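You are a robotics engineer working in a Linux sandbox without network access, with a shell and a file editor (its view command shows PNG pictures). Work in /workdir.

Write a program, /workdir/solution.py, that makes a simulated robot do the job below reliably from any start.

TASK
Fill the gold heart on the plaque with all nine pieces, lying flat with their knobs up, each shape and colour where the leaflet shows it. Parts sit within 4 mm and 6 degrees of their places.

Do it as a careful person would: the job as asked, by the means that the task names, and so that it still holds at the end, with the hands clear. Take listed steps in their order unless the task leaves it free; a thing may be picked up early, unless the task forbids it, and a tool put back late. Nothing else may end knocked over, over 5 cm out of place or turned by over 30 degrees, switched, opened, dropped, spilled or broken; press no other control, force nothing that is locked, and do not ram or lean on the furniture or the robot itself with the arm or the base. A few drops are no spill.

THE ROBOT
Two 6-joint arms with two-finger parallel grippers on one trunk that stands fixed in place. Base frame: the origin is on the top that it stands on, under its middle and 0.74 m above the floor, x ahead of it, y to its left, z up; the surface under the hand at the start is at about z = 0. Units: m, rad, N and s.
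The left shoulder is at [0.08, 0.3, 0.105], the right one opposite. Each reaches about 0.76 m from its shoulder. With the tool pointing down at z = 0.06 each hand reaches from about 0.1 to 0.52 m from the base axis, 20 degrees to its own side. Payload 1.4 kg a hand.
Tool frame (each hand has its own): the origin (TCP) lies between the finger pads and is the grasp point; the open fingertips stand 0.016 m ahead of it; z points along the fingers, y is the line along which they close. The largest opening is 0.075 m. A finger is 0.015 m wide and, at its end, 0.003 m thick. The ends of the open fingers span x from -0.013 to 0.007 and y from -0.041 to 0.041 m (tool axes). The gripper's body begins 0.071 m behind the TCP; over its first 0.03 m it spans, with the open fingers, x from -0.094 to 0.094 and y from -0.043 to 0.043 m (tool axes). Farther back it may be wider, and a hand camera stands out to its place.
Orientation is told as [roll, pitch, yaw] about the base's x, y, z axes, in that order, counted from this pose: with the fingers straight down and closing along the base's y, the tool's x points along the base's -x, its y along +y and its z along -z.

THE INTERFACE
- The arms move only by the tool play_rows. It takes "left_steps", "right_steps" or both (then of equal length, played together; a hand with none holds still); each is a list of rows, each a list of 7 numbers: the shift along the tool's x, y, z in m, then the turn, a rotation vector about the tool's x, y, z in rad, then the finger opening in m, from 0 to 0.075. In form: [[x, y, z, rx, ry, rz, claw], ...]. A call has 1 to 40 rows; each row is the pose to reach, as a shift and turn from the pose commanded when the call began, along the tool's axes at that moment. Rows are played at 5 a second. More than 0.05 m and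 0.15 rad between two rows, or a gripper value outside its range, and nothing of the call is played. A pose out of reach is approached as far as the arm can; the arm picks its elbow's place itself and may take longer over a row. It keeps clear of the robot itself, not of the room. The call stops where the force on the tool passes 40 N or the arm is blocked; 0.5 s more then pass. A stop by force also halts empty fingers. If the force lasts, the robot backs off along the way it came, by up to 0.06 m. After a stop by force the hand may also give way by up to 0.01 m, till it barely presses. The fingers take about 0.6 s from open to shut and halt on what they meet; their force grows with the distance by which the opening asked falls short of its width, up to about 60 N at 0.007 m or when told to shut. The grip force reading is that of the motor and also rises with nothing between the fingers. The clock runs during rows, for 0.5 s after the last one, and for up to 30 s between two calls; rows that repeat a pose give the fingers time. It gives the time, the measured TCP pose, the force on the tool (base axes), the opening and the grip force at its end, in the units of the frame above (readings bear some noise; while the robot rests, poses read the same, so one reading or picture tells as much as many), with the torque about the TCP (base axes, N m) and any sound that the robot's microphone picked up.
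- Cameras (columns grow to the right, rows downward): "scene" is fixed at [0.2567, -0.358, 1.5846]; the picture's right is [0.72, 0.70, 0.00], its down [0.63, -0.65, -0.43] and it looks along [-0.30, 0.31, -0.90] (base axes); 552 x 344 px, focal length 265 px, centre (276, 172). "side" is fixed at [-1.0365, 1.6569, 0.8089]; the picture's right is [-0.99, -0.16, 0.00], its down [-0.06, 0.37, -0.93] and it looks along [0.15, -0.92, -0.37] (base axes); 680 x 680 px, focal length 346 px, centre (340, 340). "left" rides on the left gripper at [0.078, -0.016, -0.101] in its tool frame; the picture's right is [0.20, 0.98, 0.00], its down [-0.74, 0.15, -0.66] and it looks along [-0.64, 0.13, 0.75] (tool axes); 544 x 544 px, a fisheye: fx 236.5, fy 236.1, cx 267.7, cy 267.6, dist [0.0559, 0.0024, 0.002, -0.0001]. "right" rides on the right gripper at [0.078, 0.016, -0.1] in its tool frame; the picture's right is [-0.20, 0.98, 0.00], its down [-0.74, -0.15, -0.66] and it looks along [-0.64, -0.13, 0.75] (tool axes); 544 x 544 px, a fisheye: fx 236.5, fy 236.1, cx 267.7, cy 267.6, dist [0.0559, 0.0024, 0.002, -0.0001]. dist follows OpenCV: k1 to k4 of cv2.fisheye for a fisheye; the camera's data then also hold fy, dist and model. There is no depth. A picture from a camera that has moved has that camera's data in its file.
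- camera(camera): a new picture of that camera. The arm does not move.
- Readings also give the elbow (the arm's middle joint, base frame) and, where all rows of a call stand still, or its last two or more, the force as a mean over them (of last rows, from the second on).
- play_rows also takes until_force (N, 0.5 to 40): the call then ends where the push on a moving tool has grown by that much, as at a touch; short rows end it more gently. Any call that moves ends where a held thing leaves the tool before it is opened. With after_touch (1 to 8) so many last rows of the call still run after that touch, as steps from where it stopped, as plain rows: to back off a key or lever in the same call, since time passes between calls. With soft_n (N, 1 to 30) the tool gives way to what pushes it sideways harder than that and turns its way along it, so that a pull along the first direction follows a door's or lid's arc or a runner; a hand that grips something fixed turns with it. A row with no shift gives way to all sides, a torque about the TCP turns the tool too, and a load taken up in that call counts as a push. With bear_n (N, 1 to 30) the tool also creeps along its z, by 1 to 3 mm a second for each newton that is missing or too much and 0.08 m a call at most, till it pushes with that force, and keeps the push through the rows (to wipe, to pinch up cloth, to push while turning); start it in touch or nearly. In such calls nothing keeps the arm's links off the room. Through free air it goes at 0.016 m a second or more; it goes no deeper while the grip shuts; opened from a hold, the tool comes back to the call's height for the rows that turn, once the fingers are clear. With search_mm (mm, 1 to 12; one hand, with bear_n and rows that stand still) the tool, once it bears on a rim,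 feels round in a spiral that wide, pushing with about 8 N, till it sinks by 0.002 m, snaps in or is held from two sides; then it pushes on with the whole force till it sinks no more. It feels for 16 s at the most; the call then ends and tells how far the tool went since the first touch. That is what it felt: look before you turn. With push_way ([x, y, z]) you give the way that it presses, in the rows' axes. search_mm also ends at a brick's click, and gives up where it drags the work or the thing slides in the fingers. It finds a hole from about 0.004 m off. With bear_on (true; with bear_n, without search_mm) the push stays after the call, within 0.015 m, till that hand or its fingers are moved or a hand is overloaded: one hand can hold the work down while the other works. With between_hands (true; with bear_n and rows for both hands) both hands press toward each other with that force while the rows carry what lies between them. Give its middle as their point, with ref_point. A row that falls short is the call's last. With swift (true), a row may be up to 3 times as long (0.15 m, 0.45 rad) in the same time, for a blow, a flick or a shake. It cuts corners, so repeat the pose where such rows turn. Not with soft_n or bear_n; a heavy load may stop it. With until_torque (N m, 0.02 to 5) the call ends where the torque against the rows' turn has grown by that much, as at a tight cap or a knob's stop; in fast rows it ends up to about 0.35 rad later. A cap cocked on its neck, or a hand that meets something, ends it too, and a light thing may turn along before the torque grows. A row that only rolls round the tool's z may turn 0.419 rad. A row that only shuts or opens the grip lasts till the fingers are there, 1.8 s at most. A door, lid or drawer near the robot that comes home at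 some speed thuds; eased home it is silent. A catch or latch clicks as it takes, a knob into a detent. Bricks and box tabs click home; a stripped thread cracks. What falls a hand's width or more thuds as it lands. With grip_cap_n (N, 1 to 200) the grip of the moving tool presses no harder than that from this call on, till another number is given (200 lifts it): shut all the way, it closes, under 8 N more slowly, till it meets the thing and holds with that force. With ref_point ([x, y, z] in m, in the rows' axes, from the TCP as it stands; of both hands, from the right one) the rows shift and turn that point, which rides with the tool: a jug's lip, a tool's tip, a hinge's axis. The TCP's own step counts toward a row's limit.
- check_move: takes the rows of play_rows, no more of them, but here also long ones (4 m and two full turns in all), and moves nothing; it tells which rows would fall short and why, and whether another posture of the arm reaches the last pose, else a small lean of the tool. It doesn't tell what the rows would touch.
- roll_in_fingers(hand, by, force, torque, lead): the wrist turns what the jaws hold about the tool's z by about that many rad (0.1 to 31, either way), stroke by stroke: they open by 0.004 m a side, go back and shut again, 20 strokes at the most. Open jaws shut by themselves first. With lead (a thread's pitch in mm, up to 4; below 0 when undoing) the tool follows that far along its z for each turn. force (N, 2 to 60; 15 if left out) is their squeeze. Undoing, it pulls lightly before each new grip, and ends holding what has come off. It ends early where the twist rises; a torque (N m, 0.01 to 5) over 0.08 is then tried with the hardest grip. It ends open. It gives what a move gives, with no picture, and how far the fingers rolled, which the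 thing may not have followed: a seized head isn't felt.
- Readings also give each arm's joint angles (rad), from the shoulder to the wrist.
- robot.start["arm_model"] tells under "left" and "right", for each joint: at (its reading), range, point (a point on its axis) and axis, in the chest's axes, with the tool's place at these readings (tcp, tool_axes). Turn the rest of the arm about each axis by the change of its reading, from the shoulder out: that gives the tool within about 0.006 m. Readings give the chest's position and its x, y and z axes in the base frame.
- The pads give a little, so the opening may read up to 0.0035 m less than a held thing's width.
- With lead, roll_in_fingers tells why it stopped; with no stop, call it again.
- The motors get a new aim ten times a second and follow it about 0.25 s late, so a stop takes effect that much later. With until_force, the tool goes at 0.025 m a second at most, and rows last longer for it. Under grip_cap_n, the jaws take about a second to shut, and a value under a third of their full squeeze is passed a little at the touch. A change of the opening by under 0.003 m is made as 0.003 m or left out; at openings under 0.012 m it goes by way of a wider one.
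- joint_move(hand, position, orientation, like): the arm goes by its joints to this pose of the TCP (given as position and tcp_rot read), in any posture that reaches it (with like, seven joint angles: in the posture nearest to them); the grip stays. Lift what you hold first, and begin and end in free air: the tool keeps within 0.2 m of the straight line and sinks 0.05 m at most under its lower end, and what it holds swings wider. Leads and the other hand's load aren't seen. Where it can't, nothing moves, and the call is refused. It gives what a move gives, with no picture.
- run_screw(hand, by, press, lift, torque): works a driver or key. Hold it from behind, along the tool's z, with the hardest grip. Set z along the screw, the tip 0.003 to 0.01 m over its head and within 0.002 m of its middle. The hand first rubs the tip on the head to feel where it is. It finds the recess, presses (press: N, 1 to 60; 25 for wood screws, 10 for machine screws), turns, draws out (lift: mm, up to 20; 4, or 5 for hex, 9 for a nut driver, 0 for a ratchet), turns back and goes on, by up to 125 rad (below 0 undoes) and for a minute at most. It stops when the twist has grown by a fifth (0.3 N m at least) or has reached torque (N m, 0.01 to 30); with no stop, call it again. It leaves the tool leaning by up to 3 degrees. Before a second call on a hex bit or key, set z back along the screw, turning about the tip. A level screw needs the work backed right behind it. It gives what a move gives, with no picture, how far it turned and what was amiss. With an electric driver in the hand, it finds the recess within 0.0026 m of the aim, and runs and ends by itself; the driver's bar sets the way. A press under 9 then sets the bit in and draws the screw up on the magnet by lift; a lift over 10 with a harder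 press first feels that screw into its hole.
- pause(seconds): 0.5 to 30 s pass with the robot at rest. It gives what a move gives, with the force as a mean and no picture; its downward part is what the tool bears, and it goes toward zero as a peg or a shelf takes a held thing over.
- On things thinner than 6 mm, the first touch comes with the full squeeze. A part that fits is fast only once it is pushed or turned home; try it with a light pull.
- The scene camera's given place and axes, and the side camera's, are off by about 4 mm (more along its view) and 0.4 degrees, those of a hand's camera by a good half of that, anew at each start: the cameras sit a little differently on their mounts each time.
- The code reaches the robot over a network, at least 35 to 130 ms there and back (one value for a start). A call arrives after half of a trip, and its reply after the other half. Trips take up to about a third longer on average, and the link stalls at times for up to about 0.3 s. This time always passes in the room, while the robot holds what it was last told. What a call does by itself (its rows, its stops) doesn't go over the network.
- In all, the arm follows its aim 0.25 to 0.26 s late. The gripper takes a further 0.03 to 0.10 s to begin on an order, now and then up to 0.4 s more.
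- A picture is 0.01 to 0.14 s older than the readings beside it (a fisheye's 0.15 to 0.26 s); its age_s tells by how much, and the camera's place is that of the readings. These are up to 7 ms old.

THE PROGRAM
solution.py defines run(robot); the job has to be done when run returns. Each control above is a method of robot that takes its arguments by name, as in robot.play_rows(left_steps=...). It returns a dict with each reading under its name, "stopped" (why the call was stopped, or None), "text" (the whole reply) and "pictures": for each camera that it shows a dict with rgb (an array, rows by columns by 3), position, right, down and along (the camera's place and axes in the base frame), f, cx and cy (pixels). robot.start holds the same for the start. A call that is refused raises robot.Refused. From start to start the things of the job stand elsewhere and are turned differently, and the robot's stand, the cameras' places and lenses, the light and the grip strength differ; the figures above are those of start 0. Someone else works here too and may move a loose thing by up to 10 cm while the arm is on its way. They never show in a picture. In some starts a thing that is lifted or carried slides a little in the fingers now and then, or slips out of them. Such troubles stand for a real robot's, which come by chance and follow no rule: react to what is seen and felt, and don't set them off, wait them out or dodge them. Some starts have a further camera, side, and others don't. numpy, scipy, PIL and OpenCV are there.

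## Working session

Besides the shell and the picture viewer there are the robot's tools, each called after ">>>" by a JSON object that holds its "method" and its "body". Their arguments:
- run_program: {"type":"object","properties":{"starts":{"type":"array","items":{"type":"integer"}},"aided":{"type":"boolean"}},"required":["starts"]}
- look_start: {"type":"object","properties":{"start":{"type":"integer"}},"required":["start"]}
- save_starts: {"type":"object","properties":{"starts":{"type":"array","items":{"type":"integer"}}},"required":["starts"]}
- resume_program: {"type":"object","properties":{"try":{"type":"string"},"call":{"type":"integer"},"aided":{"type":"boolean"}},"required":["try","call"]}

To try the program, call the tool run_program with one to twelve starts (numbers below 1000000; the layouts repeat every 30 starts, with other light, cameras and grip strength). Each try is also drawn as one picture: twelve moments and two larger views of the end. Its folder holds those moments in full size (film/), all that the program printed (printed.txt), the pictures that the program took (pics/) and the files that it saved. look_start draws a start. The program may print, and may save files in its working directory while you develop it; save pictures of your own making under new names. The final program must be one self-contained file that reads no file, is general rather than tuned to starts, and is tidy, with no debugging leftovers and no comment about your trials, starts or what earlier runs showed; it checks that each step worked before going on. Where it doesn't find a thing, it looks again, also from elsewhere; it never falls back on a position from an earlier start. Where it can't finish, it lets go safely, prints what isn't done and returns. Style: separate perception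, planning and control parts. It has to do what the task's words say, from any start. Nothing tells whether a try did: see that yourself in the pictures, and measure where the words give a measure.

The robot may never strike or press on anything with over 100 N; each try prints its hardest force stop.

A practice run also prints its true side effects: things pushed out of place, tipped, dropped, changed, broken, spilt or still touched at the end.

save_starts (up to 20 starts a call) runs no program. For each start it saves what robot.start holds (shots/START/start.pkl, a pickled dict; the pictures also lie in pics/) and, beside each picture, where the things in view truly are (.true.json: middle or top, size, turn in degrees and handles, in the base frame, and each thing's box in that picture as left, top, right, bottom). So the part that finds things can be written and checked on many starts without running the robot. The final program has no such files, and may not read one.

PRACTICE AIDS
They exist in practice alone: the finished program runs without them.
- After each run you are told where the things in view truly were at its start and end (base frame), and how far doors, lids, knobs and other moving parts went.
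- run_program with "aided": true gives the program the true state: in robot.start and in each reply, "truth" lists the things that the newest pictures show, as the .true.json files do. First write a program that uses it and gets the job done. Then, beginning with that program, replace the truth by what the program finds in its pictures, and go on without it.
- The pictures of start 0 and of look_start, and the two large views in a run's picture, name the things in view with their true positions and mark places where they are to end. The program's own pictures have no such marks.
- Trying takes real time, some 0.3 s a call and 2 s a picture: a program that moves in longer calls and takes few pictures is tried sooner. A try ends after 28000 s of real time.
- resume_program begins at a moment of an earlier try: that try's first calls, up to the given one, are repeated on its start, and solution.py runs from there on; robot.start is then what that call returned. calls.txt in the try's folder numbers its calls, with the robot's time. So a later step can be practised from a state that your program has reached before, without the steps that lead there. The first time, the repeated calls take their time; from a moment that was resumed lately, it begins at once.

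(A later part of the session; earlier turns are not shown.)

```bash
cd /workdir; cat src/p3_planning.py src/p4_control.py
```

```text
# ======================================================================================
# Planning
# ======================================================================================

Transfer = namedtuple('Transfer', 'side grasp spot cost')
AZIMUTH, SHOULDER, ELBOW, PITCH, SWING, ROLL = range(6)
LEAST_SLACK, LEAST_ELBOW = 0.04, 0.25
PAD = np.array([-0.001, 0.0, 0.008])    # the point between the pads that goes on the knob's axis
TIP_GAP = 0.003                         # between the fingertips and the plate
PICK_OPENING, RELEASE_OPENING = 0.028, 0.022
ENTRY_TILT, ENTRY_PLAY = 0.17, 0.0035   # of a piece that enters the heart corner first
CARRY_HEIGHT = 0.062                    # of a piece's underside
GRASP_YAWS, GRASP_LEANS = np.radians(np.arange(0, 360, 15)), np.radians([-32, -24, -16, -8, 0, 10, 20])


class Kinematics:
    """One arm. Its joints count from a pose with all links upright and the tool along them."""

    def __init__(self, start, side):
        model, real = start['arm_model'][side], [0, 1, 3, 4, 5, 6]
        points, axes = np.array(model['point'])[real] + start['chest position'], np.array(model['axis'])[real]
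        tool = pose(np.array(model['tool_axes']).T, np.add(model['tcp'], start['chest position']))
        wrist = points[4] + axes[4] * ((points[3] - points[4]) @ axes[4])
        self.base = points[0, :2]
        self.shoulder = norm(points[1, :2] - self.base), points[1, 2]
        self.links = norm(np.diff([*points[1:4], wrist], axis=0))
        self.hand = shift(*-apply(inv(tool), wrist[None])[0])
        joints = self.joints(tool)
        spins = self.jacobian(joints, tool)[3:].T @ tool[:3, :3].T
        ends = np.array(model['range'])[real] - np.array(model['at'])[real, None]
        self.low, self.high = np.sort(joints[:, None] + np.sign((spins * axes).sum(1))[:, None] * ends).T

    def tool(self, joints):
        q = np.moveaxis(joints, -1, 0)
        result = shift(*self.base, 0) @ turn(2, q[AZIMUTH]) @ shift(self.shoulder[0], 0, self.shoulder[1])
        for angle, link in zip(q[SHOULDER:SWING], self.links):
            result = result @ turn(1, angle) @ shift(0, 0, link)
        return result @ turn(0, q[SWING]) @ turn(2, q[ROLL]) @ self.hand

    def joints(self, tool):
        """The joints for a tool pose or an array of them; beyond the reach, the elbow comes out straight."""
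        wrist = tool @ inv(self.hand)
        offset = wrist[..., :2, 3] - self.base
        azimuth = np.arctan2(offset[..., 1], offset[..., 0])
        r = turn(2, -azimuth) @ wrist
        pitch = np.arctan2(r[..., 0, 2], r[..., 2, 2]) % (2 * np.pi)
        upper, fore, last = self.links
        out = norm(offset) - self.shoulder[0] - last * np.sin(pitch)
        up = wrist[..., 2, 3] - self.shoulder[1] - last * np.cos(pitch)
        elbow = np.arccos(np.clip((out ** 2 + up ** 2 - upper ** 2 - fore ** 2) / (2 * upper * fore), -1, 1))
        shoulder = np.arctan2(out, up) - np.arctan2(fore * np.sin(elbow), upper + fore * np.cos(elbow))
        return np.stack([azimuth, shoulder, elbow, pitch - shoulder - elbow,
                         -np.arcsin(np.clip(r[..., 1, 2], -1, 1)), np.arctan2(r[..., 1, 0], r[..., 1, 1])], -1)

    def jacobian(self, joints, frame):
        """How a frame that rides with the tool moves, in its own axes, for each joint."""
        grip = inv(self.tool(joints)) @ frame
        return np.array([untwist(inv(frame) @ t @ grip) for t in self.tool(joints + 1e-5 * np.eye(6))]).T / 1e-5

    def slack(self, joints):
        """How far the joints are from the nearest end of a range."""
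        return np.minimum(np.minimum(joints - self.low, self.high - joints).min(-1), joints[..., ELBOW] - LEAST_ELBOW)

    def sweep(self, start, end, t):
        """Tool poses between two sets of joints: the wrist swings round the base, and what is level stays so."""
        ends = np.array([start, end])
        tools = self.tool(ends)
        radius = norm((tools @ inv(self.hand))[:, :2, 3] - self.base)
        headings = ends[:, AZIMUTH] - ends[:, ROLL]
        first, last = turn(2, -headings) @ tools
        lean = Rotation.from_matrix(first[:3, :3].T @ last[:3, :3]).as_rotvec()
        azimuth, radius, heading, height = (a + t * (b - a) for a, b in
                                            (ends[:, AZIMUTH], radius, headings, tools[:, 2, 3]))
        result = turn(2, heading)
        result[:, :3, :3] = result[:, :3, :3] @ first[:3, :3] @ Rotation.from_rotvec(t[:, None] * lean).as_matrix()
        result[:, :2, 3] = self.base + radius[:, None] * np.c_[np.cos(azimuth), np.sin(azimuth)]
        result = result @ self.hand
        result[:, 2, 3] = height
        return result


def grasp_pose(yaw, lean):
    """The tool's pose in a piece's frame, holding the knob."""
    tips = FINGER[0, 1:3] - PAD[0]
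    depth = (FINGER[0, 0] - PAD[2]) * np.cos(lean) + np.maximum(*(-x * np.sin(lean) for x in tips))
    return turn(2, yaw) @ shift(0, 0, PLATE + TIP_GAP + depth) @ turn(1, lean) @ TOOL_DOWN @ shift(*-PAD)


def raised(tool, height):
    return shift(0, 0, height) @ tool


def post_gap(arm, points):
    """For each set of points, how near it comes to the arm's own foot or to the trunk."""
    return np.minimum(norm(points[..., :2] - arm.kinematics.base) - 0.06, norm(points[..., :2]) - 0.07).min(-1)


def tipped(corner, forward, height, tilt):
    """A piece's pose against its place, with that corner so far forward and up, and the rest tilted up behind it."""
    return corner.frame @ shift(forward, 0, height) @ turn(1, tilt) @ inv(corner.frame)


def pose_costs(arm, scene, piece, placed, grasps, opening=PICK_OPENING):
    """How awkward it is for an arm to hold a piece there with each grasp; infinite where it can't."""
    tools = placed @ grasps
    joints = arm.joints_for(tools)
    lifted = arm.joints_for(raised(tools, np.maximum(CARRY_HEIGHT - placed[..., 2, 3], 0.02)))
    slack = np.minimum(arm.kinematics.slack(joints), arm.kinematics.slack(lifted))
    fits = slack > LEAST_SLACK
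    costs = np.full(fits.shape, np.inf)
    if fits.any():
        points = apply(tools[fits], hand_points(opening))
        room = np.minimum(scene.clearance(points, piece), scene.leaflet_gap(points).min(-1) - 0.006)
        room = np.minimum(room, 0.3 * post_gap(arm, points))
        strains = [np.maximum(1.0 - joints[fits][:, ELBOW], 0) / 0.5, tilt_of(tools[fits] @ TOOL_DOWN) / 0.4,
                   np.maximum(0.007 - room, 0) / 0.003, np.maximum(0.25 - slack[fits], 0) / 0.1,
                   joints[fits][:, ROLL] / 2.2]
        costs[fits] = np.where(room > 0, np.square(strains).sum(0), np.inf)
    return costs


def seating_costs(arm, scene, piece, grasps, corner):
    """The same for putting a piece into the heart with that corner first."""
    slot = scene.plaque @ piece.slot
    entry = slot @ tipped(corner, -corner.mitre * ENTRY_PLAY, RIM / 2, ENTRY_TILT)
    return (1.5 * pose_costs(arm, scene, piece, slot, grasps, RELEASE_OPENING)
            + 0.7 * pose_costs(arm, scene, piece, entry, grasps, 2 * KNOB_RADIUS))


def same_looks(piece):
    return turn(2, 2 * np.pi * np.arange(piece.symmetry) / piece.symmetry)


def plan_transfer(arms, scene, piece, shunned=()):
    """The next move of a loose piece: into the heart (spot None), or to a spot from where that is easier."""
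    start = scene.loose[piece]
    grasps = grasp_pose(GRASP_YAWS[:, None], GRASP_LEANS)
    picks = {side: pose_costs(arm, scene, piece, start, grasps) for side, arm in arms.items()}
    for side, tool in shunned:
        moves = inv(tool) @ start @ grasps
        picks[side] += 5 * ((norm(moves[..., :3, 3]) < 0.03) & (np.trace(moves, axis1=-2, axis2=-1) > 3.85))
    places = {side: seating_costs(arm, scene, piece, same_looks(piece)[:, None, None] @ grasps, piece.corners[0]).min(0)
              for side, arm in arms.items()}

    def best(side, costs, spot):
        index = np.unravel_index(costs.argmin(), costs.shape)
        return Transfer(side, grasps[index], spot, costs[index])

    plans = [best(side, picks[side] + places[side], None) for side in arms]
    detour = 4.0
    if min(plan.cost for plan in plans) > detour + min(costs.min() for costs in places.values()):
        count = len(GRASP_YAWS)
        turned = (np.arange(count)[:, None] + np.arange(count)) % count
        spots = scene.free_spots(piece)
        rests = {side: pose_costs(arm, scene, piece, shift(*spots.T)[:, None, None], grasps)[:, turned]
                 for side, arm in arms.items()}
        onward = np.min([(rests[side] + places[side]).min((2, 3)) for side in arms], 0)
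        distance = norm(spots[:, :2] - scene.plaque[:2, 3])[:, None]
        onward = np.minimum(onward, 40 + 40 * distance) + 3 * distance + detour
        for side in arms if len(spots) else ():
            totals = (rests[side] + picks[side]).min((2, 3)) + onward
            spot, yaw = np.unravel_index(totals.argmin(), totals.shape)
            plans.append(best(side, rests[side][spot, yaw] + picks[side] + onward[spot, yaw],
                              planar(*spots[spot], GRASP_YAWS[yaw])))
    plan = min(plans, key=lambda plan: plan.cost)
    return plan if np.isfinite(plan.cost) else None


def nearest_rest(arm, scene):
    """The nearest pose on the mat in which an arm can lay its piece down, or None."""
    here = arm.carried()
    spots = shift(*scene.free_spots(arm.piece).T)[:, None] @ turn(2, GRASP_YAWS)
    costs = pose_costs(arm, scene, arm.piece, spots, inv(arm.grip)) + 10 * norm(spots[..., :2, 3] - here[:2, 3])
    return spots[np.unravel_index(costs.argmin(), costs.shape)] if np.isfinite(costs).any() else None


def overview(arm, outward):
    """A high tool pose near the arm's foot that looks over the table, turned that far toward the arm's own side."""
    azimuth = outward * np.sign(arm.kinematics.base[1])
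    return planar(*arm.kinematics.base, 0, azimuth) @ shift(0.26, 0, 0.2) @ turn(1, -0.5) @ TOOL_DOWN


def viewpoint(arm, scene, target, distance, heading=0.0):
    """A tool pose whose camera sees the target clear of the fingers, as steeply as the arm allows; or None."""
    outward = np.subtract(target[:2], arm.kinematics.base)
    bearing = np.arctan2(outward[1], outward[0])
    leans, turns = np.meshgrid(np.arange(0, 0.75, 0.05), heading * np.linspace(1, 0, 5))
    tools = turn(2, bearing) @ turn(1, -leans.ravel()) @ turn(2, turns.ravel()) @ TOOL_DOWN
    sight = tools[:, :3, :3] @ np.array([-np.sin(0.25), 0, np.cos(0.25)])
    tools = shift(*(target - distance * sight).T) @ tools @ shift(*-arm.mount[:3, 3])
    points = apply(tools, hand_points(OPEN))
    joints = arm.joints_for(tools)
    fits = (arm.kinematics.slack(joints) > 0.08) & (joints[:, ELBOW] > 0.6) & (points[..., 2].min(1) > 0.065)
    fits &= (scene.leaflet_gap(points).min(1) > 0.03) & (post_gap(arm, points) > 0.01)
    return tools[fits.argmax()] if fits.any() else None


def calibrate(arms, sightings):
    """Sets the arms' joint zeros so that all sightings show one level plaque at its known height."""
    def misses(x):
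        plaque = inv(planar(x[12], x[13], FLOOR, x[14]))
        zeros = dict(zip(arms, x[:12].reshape(2, 6)))
        poses = [plaque @ arms[side].kinematics.tool(joints + zeros[side]) @ seen for side, joints, seen in sightings]
        noise = (0.002, 0.002, 0.001, 0.004, 0.004, 0.01)
        return np.concatenate([untwist(placed) / noise for placed in poses] + [x[:12] / 0.035])

    side, joints, seen = sightings[-1]
    last = arms[side].kinematics.tool(joints) @ seen
    x = np.r_[np.zeros(12), last[:2, 3], yaw_of(last)]
    for loss in ('soft_l1', 'cauchy'):
        x = least_squares(misses, x, loss=loss, f_scale=2.0, x_scale=0.01).x
    for arm, zeros in zip(arms.values(), x[:12].reshape(2, 6)):
        arm.zeros = zeros


# ======================================================================================
# Control
# ======================================================================================

Shot = namedtuple('Shot', 'picture joints opening')
FRICTION = np.array([0.005, 0.020, 0.014, 0.011, 0.013, 0.012])     # by how much each joint trails its command
BACK_OFF = np.array([0.007, -0.016, -0.014, 0.014, 0.012, 0.016])


class Halted(Exception):
    """An arm did not play all its rows."""


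class Arm:
    """Moves an arm so that its joints, and not just their commands, end where they should."""

    def __init__(self, robot, side, scene):
        self.robot, self.side, self.scene = robot, side, scene
        self.kinematics = Kinematics(robot.start, side)
        self._read(robot.start)
        self.command, self.opening = self.joints, OPEN
        self.zeros = np.zeros(6)
        self.lag = np.c_[np.zeros(6), FRICTION]     # per joint: steady offset and friction
        self.lag_doubt = np.square(FRICTION)[:, None, None] * np.diag([0.5, 0.1])
        picture = robot.start['pictures'][side]
        axes = Rotation.from_matrix(np.array([picture['right'], picture['down'], picture['along']]).T).as_matrix()
        self.mount = inv(self.tool()) @ pose(axes, picture['position'])
        self.grey = mat_colour(picture)
        self.piece = self.grip = None               # what it holds, and that piece's pose in the tool frame

    def _read(self, reply):
        rotation = Rotation.from_euler('xyz', reply[self.side + '_tcp_rot']).as_matrix()
        self.joints = self.kinematics.joints(pose(rotation, reply[self.side + '_position']) @ TOOL_DOWN)
        self.width = reply[self.side + '_gripper_width']

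    def tool(self, joints=None):
        return self.kinematics.tool((self.joints if joints is None else joints) + self.zeros)

    def joints_for(self, tool):
        return self.kinematics.joints(tool) - self.zeros

    def carried(self, joints=None):
        return self.tool(joints) @ self.grip

    def outline(self):
        """Points on the hand and its load, in the tool frame."""
        points = hand_points(self.opening)
        return np.r_[points, apply(self.grip, self.piece.body)] if self.piece else points

    def shoot(self):
        shot = Shot(self.robot.camera(camera=self.side)['pictures'][self.side], self.joints, self.width)
        if self.grey is None:
            self.grey = mat_colour(shot.picture)
        return shot

    def view(self, shot=None):
        shot = shot or self.shoot()
        grey = np.full(3, 170.0) if self.grey is None else self.grey
        return View(shot.picture, grey, self.tool(shot.joints), self.mount, shot.opening)

    def _play(self, commands):
        steps = []
        for start, end in zip([self.command, *commands], commands):
            move = untwist(inv(self.kinematics.tool(start)) @ self.kinematics.tool(end))
            count = int(max(norm(move[:3]) / 0.04, norm(move[3:]) / 0.135, np.abs(end - start).max() / 0.25)) + 1
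            steps += list(np.linspace(start, end, count + 1)[1:])
        for first in range(0, len(steps), 40):
            batch = np.array(steps[first:first + 40])
            moves = inv(self.kinematics.tool(self.command)) @ self.kinematics.tool(batch)
            rows = [[*untwist(move).tolist(), self.opening] for move in moves]
            reply = self.robot.play_rows(**{self.side + '_steps': rows})
            self._read(reply)
            self.command = batch[-1]
            trouble = reply['stopped'] or next((reply[key] for key in reply if 'out of reach' in key), None)
            if trouble:
                self.command = self.joints - self.lag[:, 0]
                self.lag_doubt[:, 0, 0] += np.square(FRICTION)
                raise Halted(f'{self.side} arm: {trouble}')

    def follow(self, path, free=True):
        """Leads each moving joint by its friction. In free air, it learns from where the joints came to rest."""
        path = np.array(path)
        steps = np.diff(np.r_[[self.joints], path], axis=0)
        ways = np.clip(steps / 0.0003, -1, 1)
        commands = path - self.lag[:, 0] + ways * self.lag[:, 1]
        commands = np.clip(commands, self.kinematics.low + 0.01, self.kinematics.high - 0.01)
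        commands[:, ELBOW] = np.maximum(commands[:, ELBOW], 0.1)
        start = self.joints
        self._play([*commands, commands[-1], commands[-1]])
        self.lag_doubt += (np.square(FRICTION)[:, None, None] * np.diag([0.1, 0.03])
                           * min(norm(self.joints - start) + 0.02, 1))
        if free:
            last_run = np.abs((steps * np.cumprod((ways * ways[-1] > 0)[::-1], 0)[::-1]).sum(0))
            for joint in np.flatnonzero((last_run > 0.7 * FRICTION) & (np.abs(ways[-1]) == 1)):
                self._learn(joint, ways[-1, joint])

    def _learn(self, joint, way):
        effect, doubt = np.array([1, -way]), self.lag_doubt[joint]
        gain = doubt @ effect / (effect @ doubt @ effect + (0.12 * FRICTION[joint]) ** 2)
        self.lag[joint] += gain * (self.joints[joint] - self.command[joint] - effect @ self.lag[joint])
        self.lag[joint, 1] = np.clip(self.lag[joint, 1], 0.4 * FRICTION[joint], 2 * FRICTION[joint])
        doubt -= np.outer(gain, effect @ doubt)

    def _leg(self, start, end, pace):
        """Joints along the way from one pose to the next, kept off the leaflet."""
        tools = self.kinematics.tool(np.array([start, end]))
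        span = max(norm(tools[1, :3, 3] - tools[0, :3, 3]) / pace, np.abs(end - start).max() / (4 * pace))
        t = np.linspace(0, 1, int(span) + 3)
        tools = self.kinematics.sweep(start + self.zeros, end + self.zeros, t + 0.4 * t * (1 - t) * (2 * t - 1))
        gap = self.scene.leaflet_gap(apply(tools, self.outline())).min(1)
        wanted = np.minimum(0.03, min(gap[0], gap[-1]) + 0.2 * np.minimum(t, 1 - t))
        return list(self.joints_for(shift(-1.2 * np.maximum(wanted - gap, 0), 0, 0) @ tools)[1:])

    def glide(self, tools, pace=0.008, free=True):
        """Goes through these tool poses at `pace` metres a row."""
        ends = [self.joints] + [self.joints_for(tool) for tool in tools]
        self.follow([q for start, end in zip(ends, ends[1:]) for q in self._leg(start, end, pace)], free)

    def travel(self, goal):
        """Rises till the hand and its load clear all knobs, and crosses to the goal."""
        def cleared(tool):
            lowest = apply(tool, self.outline())[:, 2].min()
            return raised(tool, max(CARRY_HEIGHT - lowest, 0))

        stops = [self.tool(), cleared(self.tool()), cleared(goal)]
        stops = [stop for last, stop in zip(stops, stops[1:]) if np.abs(stop - last).max() > 0.004]
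        if stops and np.abs(stops[-1] - goal).max() <= 0.004:
            stops.pop()
        self.glide(stops + [goal], 0.025)

    def settle(self, goal):
        """Backs the joints off and brings them to the goal, always from the same side."""
        self.follow([(self.joints + goal + BACK_OFF) / 2] + [goal + share * BACK_OFF for share in (1, 0.66, 0.33, 0)])

    def shoulder_arc(self, joints, height):
        """The joints after the shoulder alone has raised the tool by that much."""
        result = joints.copy()
        goal = self.tool(joints)[2, 3] + height
        for _ in range(3):
            position = self.tool(result)[:3, 3]
            lever = norm(position[:2] - self.kinematics.base) - self.kinematics.shoulder[0]
            result[SHOULDER] += (position[2] - goal) / lever
        return result

    def dip(self, height, rows):
        """Raises or lowers the tool with the shoulder alone, which keeps it truest to its line."""
        self.follow(np.linspace(self.joints, self.shoulder_arc(self.joints, height), rows + 1)[1:], free=False)

    def set_fingers(self, opening):
        """Relaxes the joints where they stand, and opens or shuts the fingers."""
        self.opening = opening
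        self.follow([self.joints] * 3, free=False)

    def holds_knob(self):
        return 2 * KNOB_RADIUS - 0.005 < self.width < 2 * KNOB_RADIUS + 0.003 and self.opening == 0
```

```bash
cd /workdir; cat src/p5_task.py src/dev.py
```

```text
# ======================================================================================
# The job
# ======================================================================================

HOVER = 0.006           # above the pieces in the heart, for the last lining up
PRESS = 0.003           # how far below the floor the arm aims in seating a piece
PUSH = 0.004            # and how far beyond the nook
FAR_LOOK, NEAR_LOOK = 0.235, 0.195
MOVES_PER_PIECE = 10


class Setback(Exception):
    """A step did not work; the job goes on from what is seen next."""


def note(*words):
    """Progress report."""


class Job:
    def __init__(self, robot):
        self.scene = Scene()
        self.arms = {side: Arm(robot, side, self.scene) for side in ('left', 'right')}
        self.parked = set()
        self.shunned = {piece: [] for piece in PIECES}      # grasps that failed: side and tool pose

    # ---- Looking around

    def park(self, arm):
        if arm.side not in self.parked:
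            arm.opening = OPEN
            arm.travel(overview(arm, 0.3))
            self.parked.add(arm.side)

    def use(self, side):
        """The arm of that side, with the other one out of its way."""
        self.park(self.arms['right' if side == 'left' else 'left'])
        self.parked.discard(side)
        return self.arms[side]

    def look_at(self, arm, target, heading, distance):
        tool = viewpoint(arm, self.scene, target, distance, heading)
        if tool is None:
            return None
        self.use(arm.side)
        arm.opening = OPEN
        arm.travel(tool)
        return arm.shoot()

    def nearest_arms(self, target):
        return sorted(self.arms.values(), key=lambda arm: norm(target[:2] - arm.kinematics.base))

    def survey(self):
        """Calibrates the arms and their cameras, and finds the mat, the plaque and the pieces."""
        scene, shots, sightings = self.scene, [], []

        def sight(arm, shot):
            shots.append((arm, shot))
            view = arm.view(shot)
            plaque = update_plaque(scene, view)
            if plaque is not None:
                sightings.append((arm.side, shot.joints, inv(view.tool) @ plaque))

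        for arm in self.arms.values():
            taken = []
            for outward in (-0.75, -0.25, 0.3):
                arm.travel(overview(arm, outward))
                taken.append(arm.shoot())
            self.parked.add(arm.side)
            offsets = [offset for offset in (find_fingers(arm.view(shot)) for shot in taken) if offset is not None]
            if offsets:
                arm.mount = shift(*-np.median(offsets, 0)) @ arm.mount
            for shot in taken:
                sight(arm, shot)
        scene.mat = find_mat([arm.view(shot) for arm, shot in shots])
        if scene.plaque is None:
            self.search(PLAQUE)
        for arm in self.arms.values():
            for heading in (-1.0, 0.0, 1.0):
                shot = self.look_at(arm, scene.plaque[:3, 3], heading, FAR_LOOK)
                if shot:
                    sight(arm, shot)
        if sightings:
            calibrate(self.arms, sightings)
        views = [arm.view(shot) for arm, shot in shots]
        scene.mat = find_mat(views)
        if scene.mat is None:
            raise Setback('the mat was not found')
        best = {}
        for view in views:
            update_plaque(scene, view)
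            for piece in PIECES:
                fit = find_piece(view, scene, piece)
                merit = fit and fit.quality + 0.3 * fit.seen - norm(fit.pose[:3, 3] - view.camera[:3, 3])
                if fit and merit > best.get(piece, -1):
                    best[piece], scene.loose[piece] = merit, at_rest(fit.pose)

    def search(self, thing):
        """Looks over the whole table, starting where the thing was last, till it is found."""
        scene = self.scene
        last = scene.plaque if thing is PLAQUE else scene.last_seen.get(thing)
        last = np.r_[(0.35, 0) if last is None else last[:2, 3], MAT_TOP]
        targets = [np.array([x, y, MAT_TOP]) for x in (0.2, 0.33, 0.46) for y in np.arange(-0.45, 0.56, 0.2)]
        for number, target in enumerate([last] * 3 + sorted(targets, key=lambda target: norm(target - last))):
            shots = ((arm, self.look_at(arm, target, (0.0, 0.9, -0.9)[number % 3], FAR_LOOK))
                     for arm in self.nearest_arms(target))
            view = next((arm.view(shot) for arm, shot in shots if shot), None)
            if view:
                plaque = update_plaque(scene, view)
                update_loose(scene, view, PIECES)
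                if thing in scene.loose or thing is PLAQUE and plaque is not None:
                    return
        raise Setback(f'the {thing.name} was not found')

    def inspect(self):
        """Looks at the heart from both sides, and from more where a piece doesn't show flat in its place."""
        scene, views, fits = self.scene, [], {}
        arms = sorted(self.arms.values(), key=lambda arm: arm.side in self.parked)
        for arm, offset in product(arms, ((0, 0.09), (0, -0.09), (-0.07, 0), (0.06, 0))):
            outward = scene.plaque[:2, 3] - arm.kinematics.base
            target = scene.plaque[:3, 3] + turn(2, np.arctan2(outward[1], outward[0]))[:3, :2] @ offset
            shot = self.look_at(arm, target, 0.0, NEAR_LOOK)
            view = shot and arm.view(shot)
            plaque = view and update_plaque(scene, view)
            if plaque is not None:
                views.append(view.relative_to(plaque))
            if plaque is not None and len(views) > 1:
                fits = {piece: measure_in_heart(views[-3:], scene, piece) for piece in scene.seated}
                for piece, fit in fits.items():
                    note('      flat', piece.name, fit.quality, fit.seen, untwist(inv(piece.slot) @ fit.pose) * 1e3, apply(fit.pose, piece.body)[:, 2].max() * 1e3 - 8)
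                fits = {piece: fit for piece, fit in fits.items() if fit.quality > 0.7 and fit.seen > 0.4}
                if sum(in_place(piece, fit.pose) for piece, fit in fits.items()) == len(scene.seated):
                    break
        for piece in list(scene.seated):
            if piece in fits and in_place(piece, fits[piece].pose):
                scene.seated[piece] = levelled(fits[piece].pose, 0)
            else:
                note('NOT CONFIRMED', piece.name)
                scene.forget(piece)

    # ---- Taking a piece

    def pick(self, arm, piece, grasp):
        """Takes the piece by its knob and lifts it."""
        scene = self.scene
        planned = scene.loose[piece]
        arm.opening = OPEN
        arm.travel(raised(planned @ grasp, max(CARRY_HEIGHT - planned[2, 3] - 0.01, 0.03)))
        view = arm.view()
        update_loose(scene, view, [other for other in PIECES if other is not piece])
        fit = find_piece(view, scene, piece, planned)
        if not fit:
            scene.forget(piece)
            raise Setback(f'the {piece.name} is not where it was')
        placed = scene.loose[piece] = turned_like(piece, at_rest(fit.pose), planned)
        change = untwist(inv(planned) @ placed)
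        note('pick change', change * 1e3, fit.quality, fit.seen)
        if norm(change[:3]) > 0.02 or norm(change[3:]) > 0.15 or np.isinf(pose_costs(arm, scene, piece, placed, grasp[None])):
            raise Setback(f'the {piece.name} needs another grasp')
        self.shunned[piece].append((arm.side, placed @ grasp))
        arm.opening = PICK_OPENING
        aim = grasp
        for height in (0.026, 0.006, 0.006, 0.006):
            arm.glide([placed @ shift(0, 0, height) @ aim, placed @ aim], 0.005, free=False)
            aimed = placed @ aim
            view = arm.view()
            fit = refit(view, scene, piece, placed, CLOSELY, (8, 5, 3, 2))
            if fit.quality < 0.55 or fit.seen < 0.2:
                note(fit.quality, fit.seen)
                scene.forget(piece)
                raise Setback(f'the {piece.name} is not under the hand')
            placed = scene.loose[piece] = at_rest(fit.pose)
            miss = apply(inv(placed @ grasp) @ view.tool, PAD[None])[0] - PAD
            note('grasp miss', miss * 1e3, fit.quality, fit.seen)
            if abs(miss[0]) < 0.0025 and abs(miss[1]) < 0.0035 and abs(miss[2]) < 0.003:
                break
            aim = aim @ shift(*-0.6 * np.clip(apply(inv(aimed) @ view.tool, PAD[None])[0] - PAD, -0.005, 0.005))
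        arm.set_fingers(0.0)
        scene.forget(piece)
        arm.piece, arm.grip = piece, inv(view.tool) @ placed
        if not arm.holds_knob():
            raise Setback(f'the fingers did not shut on the knob of the {piece.name}')
        arm.glide([raised(arm.tool(), max(CARRY_HEIGHT - placed[2, 3], 0.03))], 0.012)
        self.see_held(arm, arm.view(), 0.0)

    def see_held(self, arm, view, trust=0.15):
        """Checks the grip. It is measured anew where that fits the picture better by the share `trust`."""
        if not arm.holds_knob():
            raise Setback(f'the {arm.piece.name} has slipped out')
        kept = refine([view], arm.piece, view.tool @ arm.grip, (1e-6,) * 6, (2,))
        fit = find_held(view, arm.piece, arm.grip, 1.0) if kept.quality < 1 - trust else None
        note('      held', kept.quality, kept.seen, fit and fit.quality, fit and untwist(inv(view.tool @ arm.grip) @ fit.pose) * 1e3)
        if fit and fit.quality > kept.quality + trust:
            arm.grip = inv(view.tool) @ fit.pose

    # ---- Putting a piece down

    def let_go(self, arm):
        arm.set_fingers(RELEASE_OPENING)
        arm.piece = None
        arm.dip(0.02, 4)

    def put_down(self, arm, spot):
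        """Lays the held piece on the mat."""
        piece = arm.piece
        arm.travel(raised(spot, CARRY_HEIGHT - MAT_TOP) @ inv(arm.grip))
        self.see_held(arm, arm.view())
        arm.glide([raised(spot, height) @ inv(arm.grip) for height in (0.02, -PRESS)], 0.005, free=False)
        self.let_go(arm)
        self.scene.loose[piece] = spot

    def plaque_below(self, arm, view):
        """The plaque's pose, or None, in a view past the held piece."""
        return update_plaque(self.scene, view.hiding(apply(arm.carried(), body) for body in (arm.piece.body, KNOB)))

    def bring_over_heart(self, arm, corner):
        """Carries the piece to above its place, following the plaque if that has moved."""
        scene, piece, height = self.scene, arm.piece, CARRY_HEIGHT
        for _ in range(5):
            grips = arm.grip @ same_looks(piece)
            costs = seating_costs(arm, scene, piece, inv(grips), corner)
            if np.isinf(costs.min()):
                break
            arm.grip = grips[costs.argmin()]
            over = scene.plaque @ piece.slot @ tipped(corner, 0, height - FLOOR, ENTRY_TILT)
            arm.travel(over @ inv(arm.grip))
            view = arm.view()
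            self.see_held(arm, view)
            before, plaque = scene.plaque, self.plaque_below(arm, view)
            if plaque is not None and np.abs(plaque - before)[:2, 3].max() < 0.015:
                return plaque @ piece.slot
            height = CARRY_HEIGHT + (0.05 if plaque is None else 0)
        raise Setback(f'the {piece.name} could not be brought over its place')

    def line_up(self, arm, corner, entry):
        """Brings the piece to where a dip of the shoulder takes it to the entry pose; gives its place as seen."""
        def ready(tolerance):
            above = (inv(slot) @ arm.carried() @ corner.frame)[2, 3] - (entry @ corner.frame)[2, 3]
            miss = untwist(inv(slot @ entry @ corner.frame) @ arm.carried(arm.shoulder_arc(arm.joints, -above)) @ corner.frame)
            note('   crossing', miss * 1e3, 'above', above * 1e3)
            return above > HOVER / 2 and norm(miss[:2]) < tolerance and norm(miss[3:]) < 0.04

        for _ in range(5):
            view = arm.view()
            self.see_held(arm, view)
            before, plaque = self.scene.plaque, self.plaque_below(arm, view)
            if plaque is None or np.abs(plaque - before)[:2, 3].max() > 0.015:
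                return None
            slot = plaque @ arm.piece.slot
            if ready(0.0016):
                break
            for _ in range(4):
                arm.settle(arm.shoulder_arc(arm.joints_for(slot @ entry @ inv(arm.grip)), HOVER))
                if ready(0.0012):
                    break
        return slot

    def seat(self, arm, corner, play, push):
        """Lowers the piece with one corner first, pushes that into its nook and lays the rest down behind it."""
        piece, back = arm.piece, -corner.mitre * play
        slot = self.bring_over_heart(arm, corner)
        entry = tipped(corner, back, RIM, ENTRY_TILT)
        arm.glide([slot @ raised(entry, height) @ inv(arm.grip) for height in (0.022, HOVER + 0.002)], 0.006)
        slot = self.line_up(arm, corner, entry)
        if slot is None:
            return False
        def tell(what):
            note(what, untwist(inv(slot @ corner.frame) @ arm.carried() @ corner.frame) * 1e3)
        arm.dip(RIM / 2 - (inv(slot) @ arm.carried() @ corner.frame)[2, 3], 6)
        tell('dipped')
        if (inv(slot) @ arm.carried() @ corner.frame)[2, 3] > RIM - BEVEL:
            return False
        arm.glide([slot @ tipped(corner, push, RIM / 2, ENTRY_TILT) @ inv(arm.grip)], 0.002, free=False)
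        tell('pushed')
        stages = [tipped(corner, push, RIM / 4, ENTRY_TILT / 2), tipped(corner, push, 0, 0),
                  tipped(piece.corners[0], PUSH, -PRESS, 0)]
        arm.glide([slot @ stage @ inv(arm.grip) for stage in stages], 0.004, free=False)
        tell('levelled')
        plaque = self.plaque_below(arm, arm.view())
        placed = inv(slot if plaque is None else plaque @ piece.slot) @ arm.carried()
        note('down', untwist(placed) * 1e3, apply(placed, piece.body)[:, 2].max() * 1e3 - 8)
        return arm.holds_knob() and apply(placed, piece.body)[:, 2].max() < PLATE + RIM - 0.002

    def insert(self, arm):
        """Seats the held piece, leading with its other corners too if it needs more room; lets go and checks it."""
        scene, piece = self.scene, arm.piece
        first = piece.corners[0]
        for number, corner in enumerate([first, first] + piece.corners[1:] + [first]):
            if corner is first or np.isfinite(seating_costs(arm, scene, piece, inv(arm.grip)[None], corner)):
                if self.seat(arm, corner, ENTRY_PLAY * (1.3 if number else 1), PUSH * (1.6 if number else 1)):
                    break
                note('NOT SEATED', number)
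                arm.dip(0.016, 3)
        else:
            raise Setback(f'the {piece.name} does not go in')
        self.let_go(arm)
        scene.seated[piece] = piece.slot
        self.inspect()

    # ---- The whole

    def advance(self, piece):
        """One move of a piece toward its place."""
        scene = self.scene
        if piece not in scene.loose:
            self.search(piece)
        plan = plan_transfer(self.arms, scene, piece, self.shunned[piece])
        if plan is None:
            scene.forget(piece)
            raise Setback(f'no hand can take the {piece.name}')
        note('=====', piece.name, plan.side, 'spot', None if plan.spot is None else plan.spot[:2, 3] * 1e3, 'cost', plan.cost)
        arm = self.use(plan.side)
        self.pick(arm, piece, plan.grasp)
        if plan.spot is None:
            self.insert(arm)
        else:
            self.put_down(arm, plan.spot)

    def free_hand(self, arm):
        """After a setback, lays down what the hand still holds and takes the fingers clear."""
        if arm.piece:
            self.scene.last_seen[arm.piece] = arm.carried()
            spot = nearest_rest(arm, self.scene) if arm.holds_knob() else None
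            with suppress(Setback, Halted):
                if spot is not None:
                    self.put_down(arm, spot)
        with suppress(Halted):
            if arm.piece and arm.holds_knob():
                arm.dip(MAT_TOP - arm.carried()[2, 3], 12)
        with suppress(Halted):
            if arm.piece:
                self.let_go(arm)

    def attempt(self, step, *arguments):
        try:
            step(*arguments)
        except (Setback, Halted) as trouble:
            note('SETBACK', trouble)
            for arm in self.arms.values():
                self.free_hand(arm)

    def run(self):
        scene = self.scene
        for _ in range(3):
            if scene.mat is None or scene.plaque is None:
                self.attempt(self.survey)
        moves_left = dict.fromkeys(PIECES, MOVES_PER_PIECE if scene.mat is not None and scene.plaque is not None else 0)
        while piece := next((piece for piece in PIECES if piece not in scene.seated and moves_left[piece]), None):
            moves_left[piece] -= 1
            self.attempt(self.advance, piece)
        for arm in self.arms.values():
            self.attempt(self.park, arm)
        missing = [piece.name for piece in PIECES if piece not in scene.seated]
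        print('Not in place: ' + ', '.join(missing) if missing else 'All nine pieces lie in the heart.')


def run(robot):
    Job(robot).run()


# ---------------------------------------------------------------- development hooks
import pickle, time, traceback, base64, zlib
np.set_printoptions(precision=1, suppress=True, linewidth=220)
LOG = dict(shots=[], moves=[], events=[], marks={})
STATE = dict(calls=0, truth=None, time=0, job=None)
BY = {p.name: p for p in PIECES}
RESUME = None
EXPERIMENT = None


class Spy:
    def __init__(self, robot):
        self._robot, self.start, self.Refused = robot, robot.start, robot.Refused

    def __getattr__(self, name):
        def call(**kw):
            reply = getattr(self._robot, name)(**kw)
            STATE['calls'] += 1
            STATE['time'] = reply.get('time_s', STATE['time'])
            if reply.get('truth'):
                STATE['truth'] = reply['truth']
            if reply.get('stopped'):
                note('STOPPED', reply['text'][:300].replace('\n', ' | '))
            return reply
        return call


def note(*words):
    print(f"[{STATE['calls']} p{len(LOG['shots'])} {STATE['time']:.0f}s]", *[round(float(w), 2) if isinstance(w, float) else w for w in words])


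def named(d):
    return {p.name: t for p, t in d.items()}


def snapshot(job):
    s = job.scene
    arms = {}
    for side, arm in job.arms.items():
        arms[side] = {k: v for k, v in vars(arm).items() if k not in ('robot', 'scene', 'kinematics', 'piece')}
        arms[side].update(kinematics=vars(arm.kinematics), piece=arm.piece and arm.piece.name)
    return pickle.dumps(dict(arms=arms, parked=job.parked, shunned=named(job.shunned), mat=s.mat, plaque=s.plaque,
                             loose=named(s.loose), seated=named(s.seated), last_seen=named(s.last_seen)))


def restore(robot, data):
    d = pickle.loads(data)
    job = Job.__new__(Job)
    s = job.scene = Scene()
    s.mat, s.plaque = d['mat'], d['plaque']
    s.loose, s.seated, s.last_seen, job.shunned = ({BY[n]: t for n, t in d[k].items()} for k in ('loose', 'seated', 'last_seen', 'shunned'))
    job.parked, job.arms = d['parked'], {}
    for side, a in d['arms'].items():
        arm = job.arms[side] = Arm.__new__(Arm)
        vars(arm).update(a)
        arm.kinematics = Kinematics.__new__(Kinematics)
        vars(arm.kinematics).update(a['kinematics'])
        arm.robot, arm.scene, arm.piece = robot, s, a['piece'] and BY[a['piece']]
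    return job


def marked(name):
    inner = getattr(Job, name)

    def method(self, *a, **k):
        LOG['marks'][STATE['calls']] = snapshot(self)
        return inner(self, *a, **k)
    setattr(Job, name, method)


for _name in ('advance', 'insert', 'inspect', 'seat'):
    marked(_name)
_shoot, _follow = Arm.shoot, Arm.follow


def shoot(self):
    shot = _shoot(self)
    picture = dict(shot.picture)
    del picture['rgb']
    scene = self.scene
    LOG['shots'].append(dict(side=self.side, picture=picture, joints=shot.joints, opening=shot.opening, zeros=self.zeros, mount=self.mount,
                             grey=self.grey, truth=STATE['truth'], call=STATE['calls'], plaque=scene.plaque, mat=scene.mat,
                             loose=named(scene.loose), seated=named(scene.seated), piece=self.piece and self.piece.name, grip=self.grip))
    return shot


def follow(self, path, free=True):
    start, lag = self.joints, self.lag.copy()
    try:
        _follow(self, path, free)
    finally:
        LOG['moves'].append(dict(side=self.side, start=start, path=np.array(path), command=self.command, end=self.joints, lag=lag, free=free,
                                 call=STATE['calls'], width=self.width, opening=self.opening))


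Arm.shoot, Arm.follow = shoot, follow


def run(robot):
    began = time.time()
    if RESUME:
        STATE['calls'] = RESUME[0]
        job = restore(Spy(robot), zlib.decompress(base64.b64decode(RESUME[1])))
    else:
        job = Job(Spy(robot))
    try:
        EXPERIMENT(job) if EXPERIMENT else job.run()
    except Exception:
        print(traceback.format_exc())
    note('zeros', [arm.zeros * 1e3 for arm in job.arms.values()], 'real', time.time() - began, 'cpu', time.process_time())
    LOG['kin'] = {side: vars(arm.kinematics) for side, arm in job.arms.items()}
    pickle.dump(LOG, open('log.pkl', 'wb'))
```

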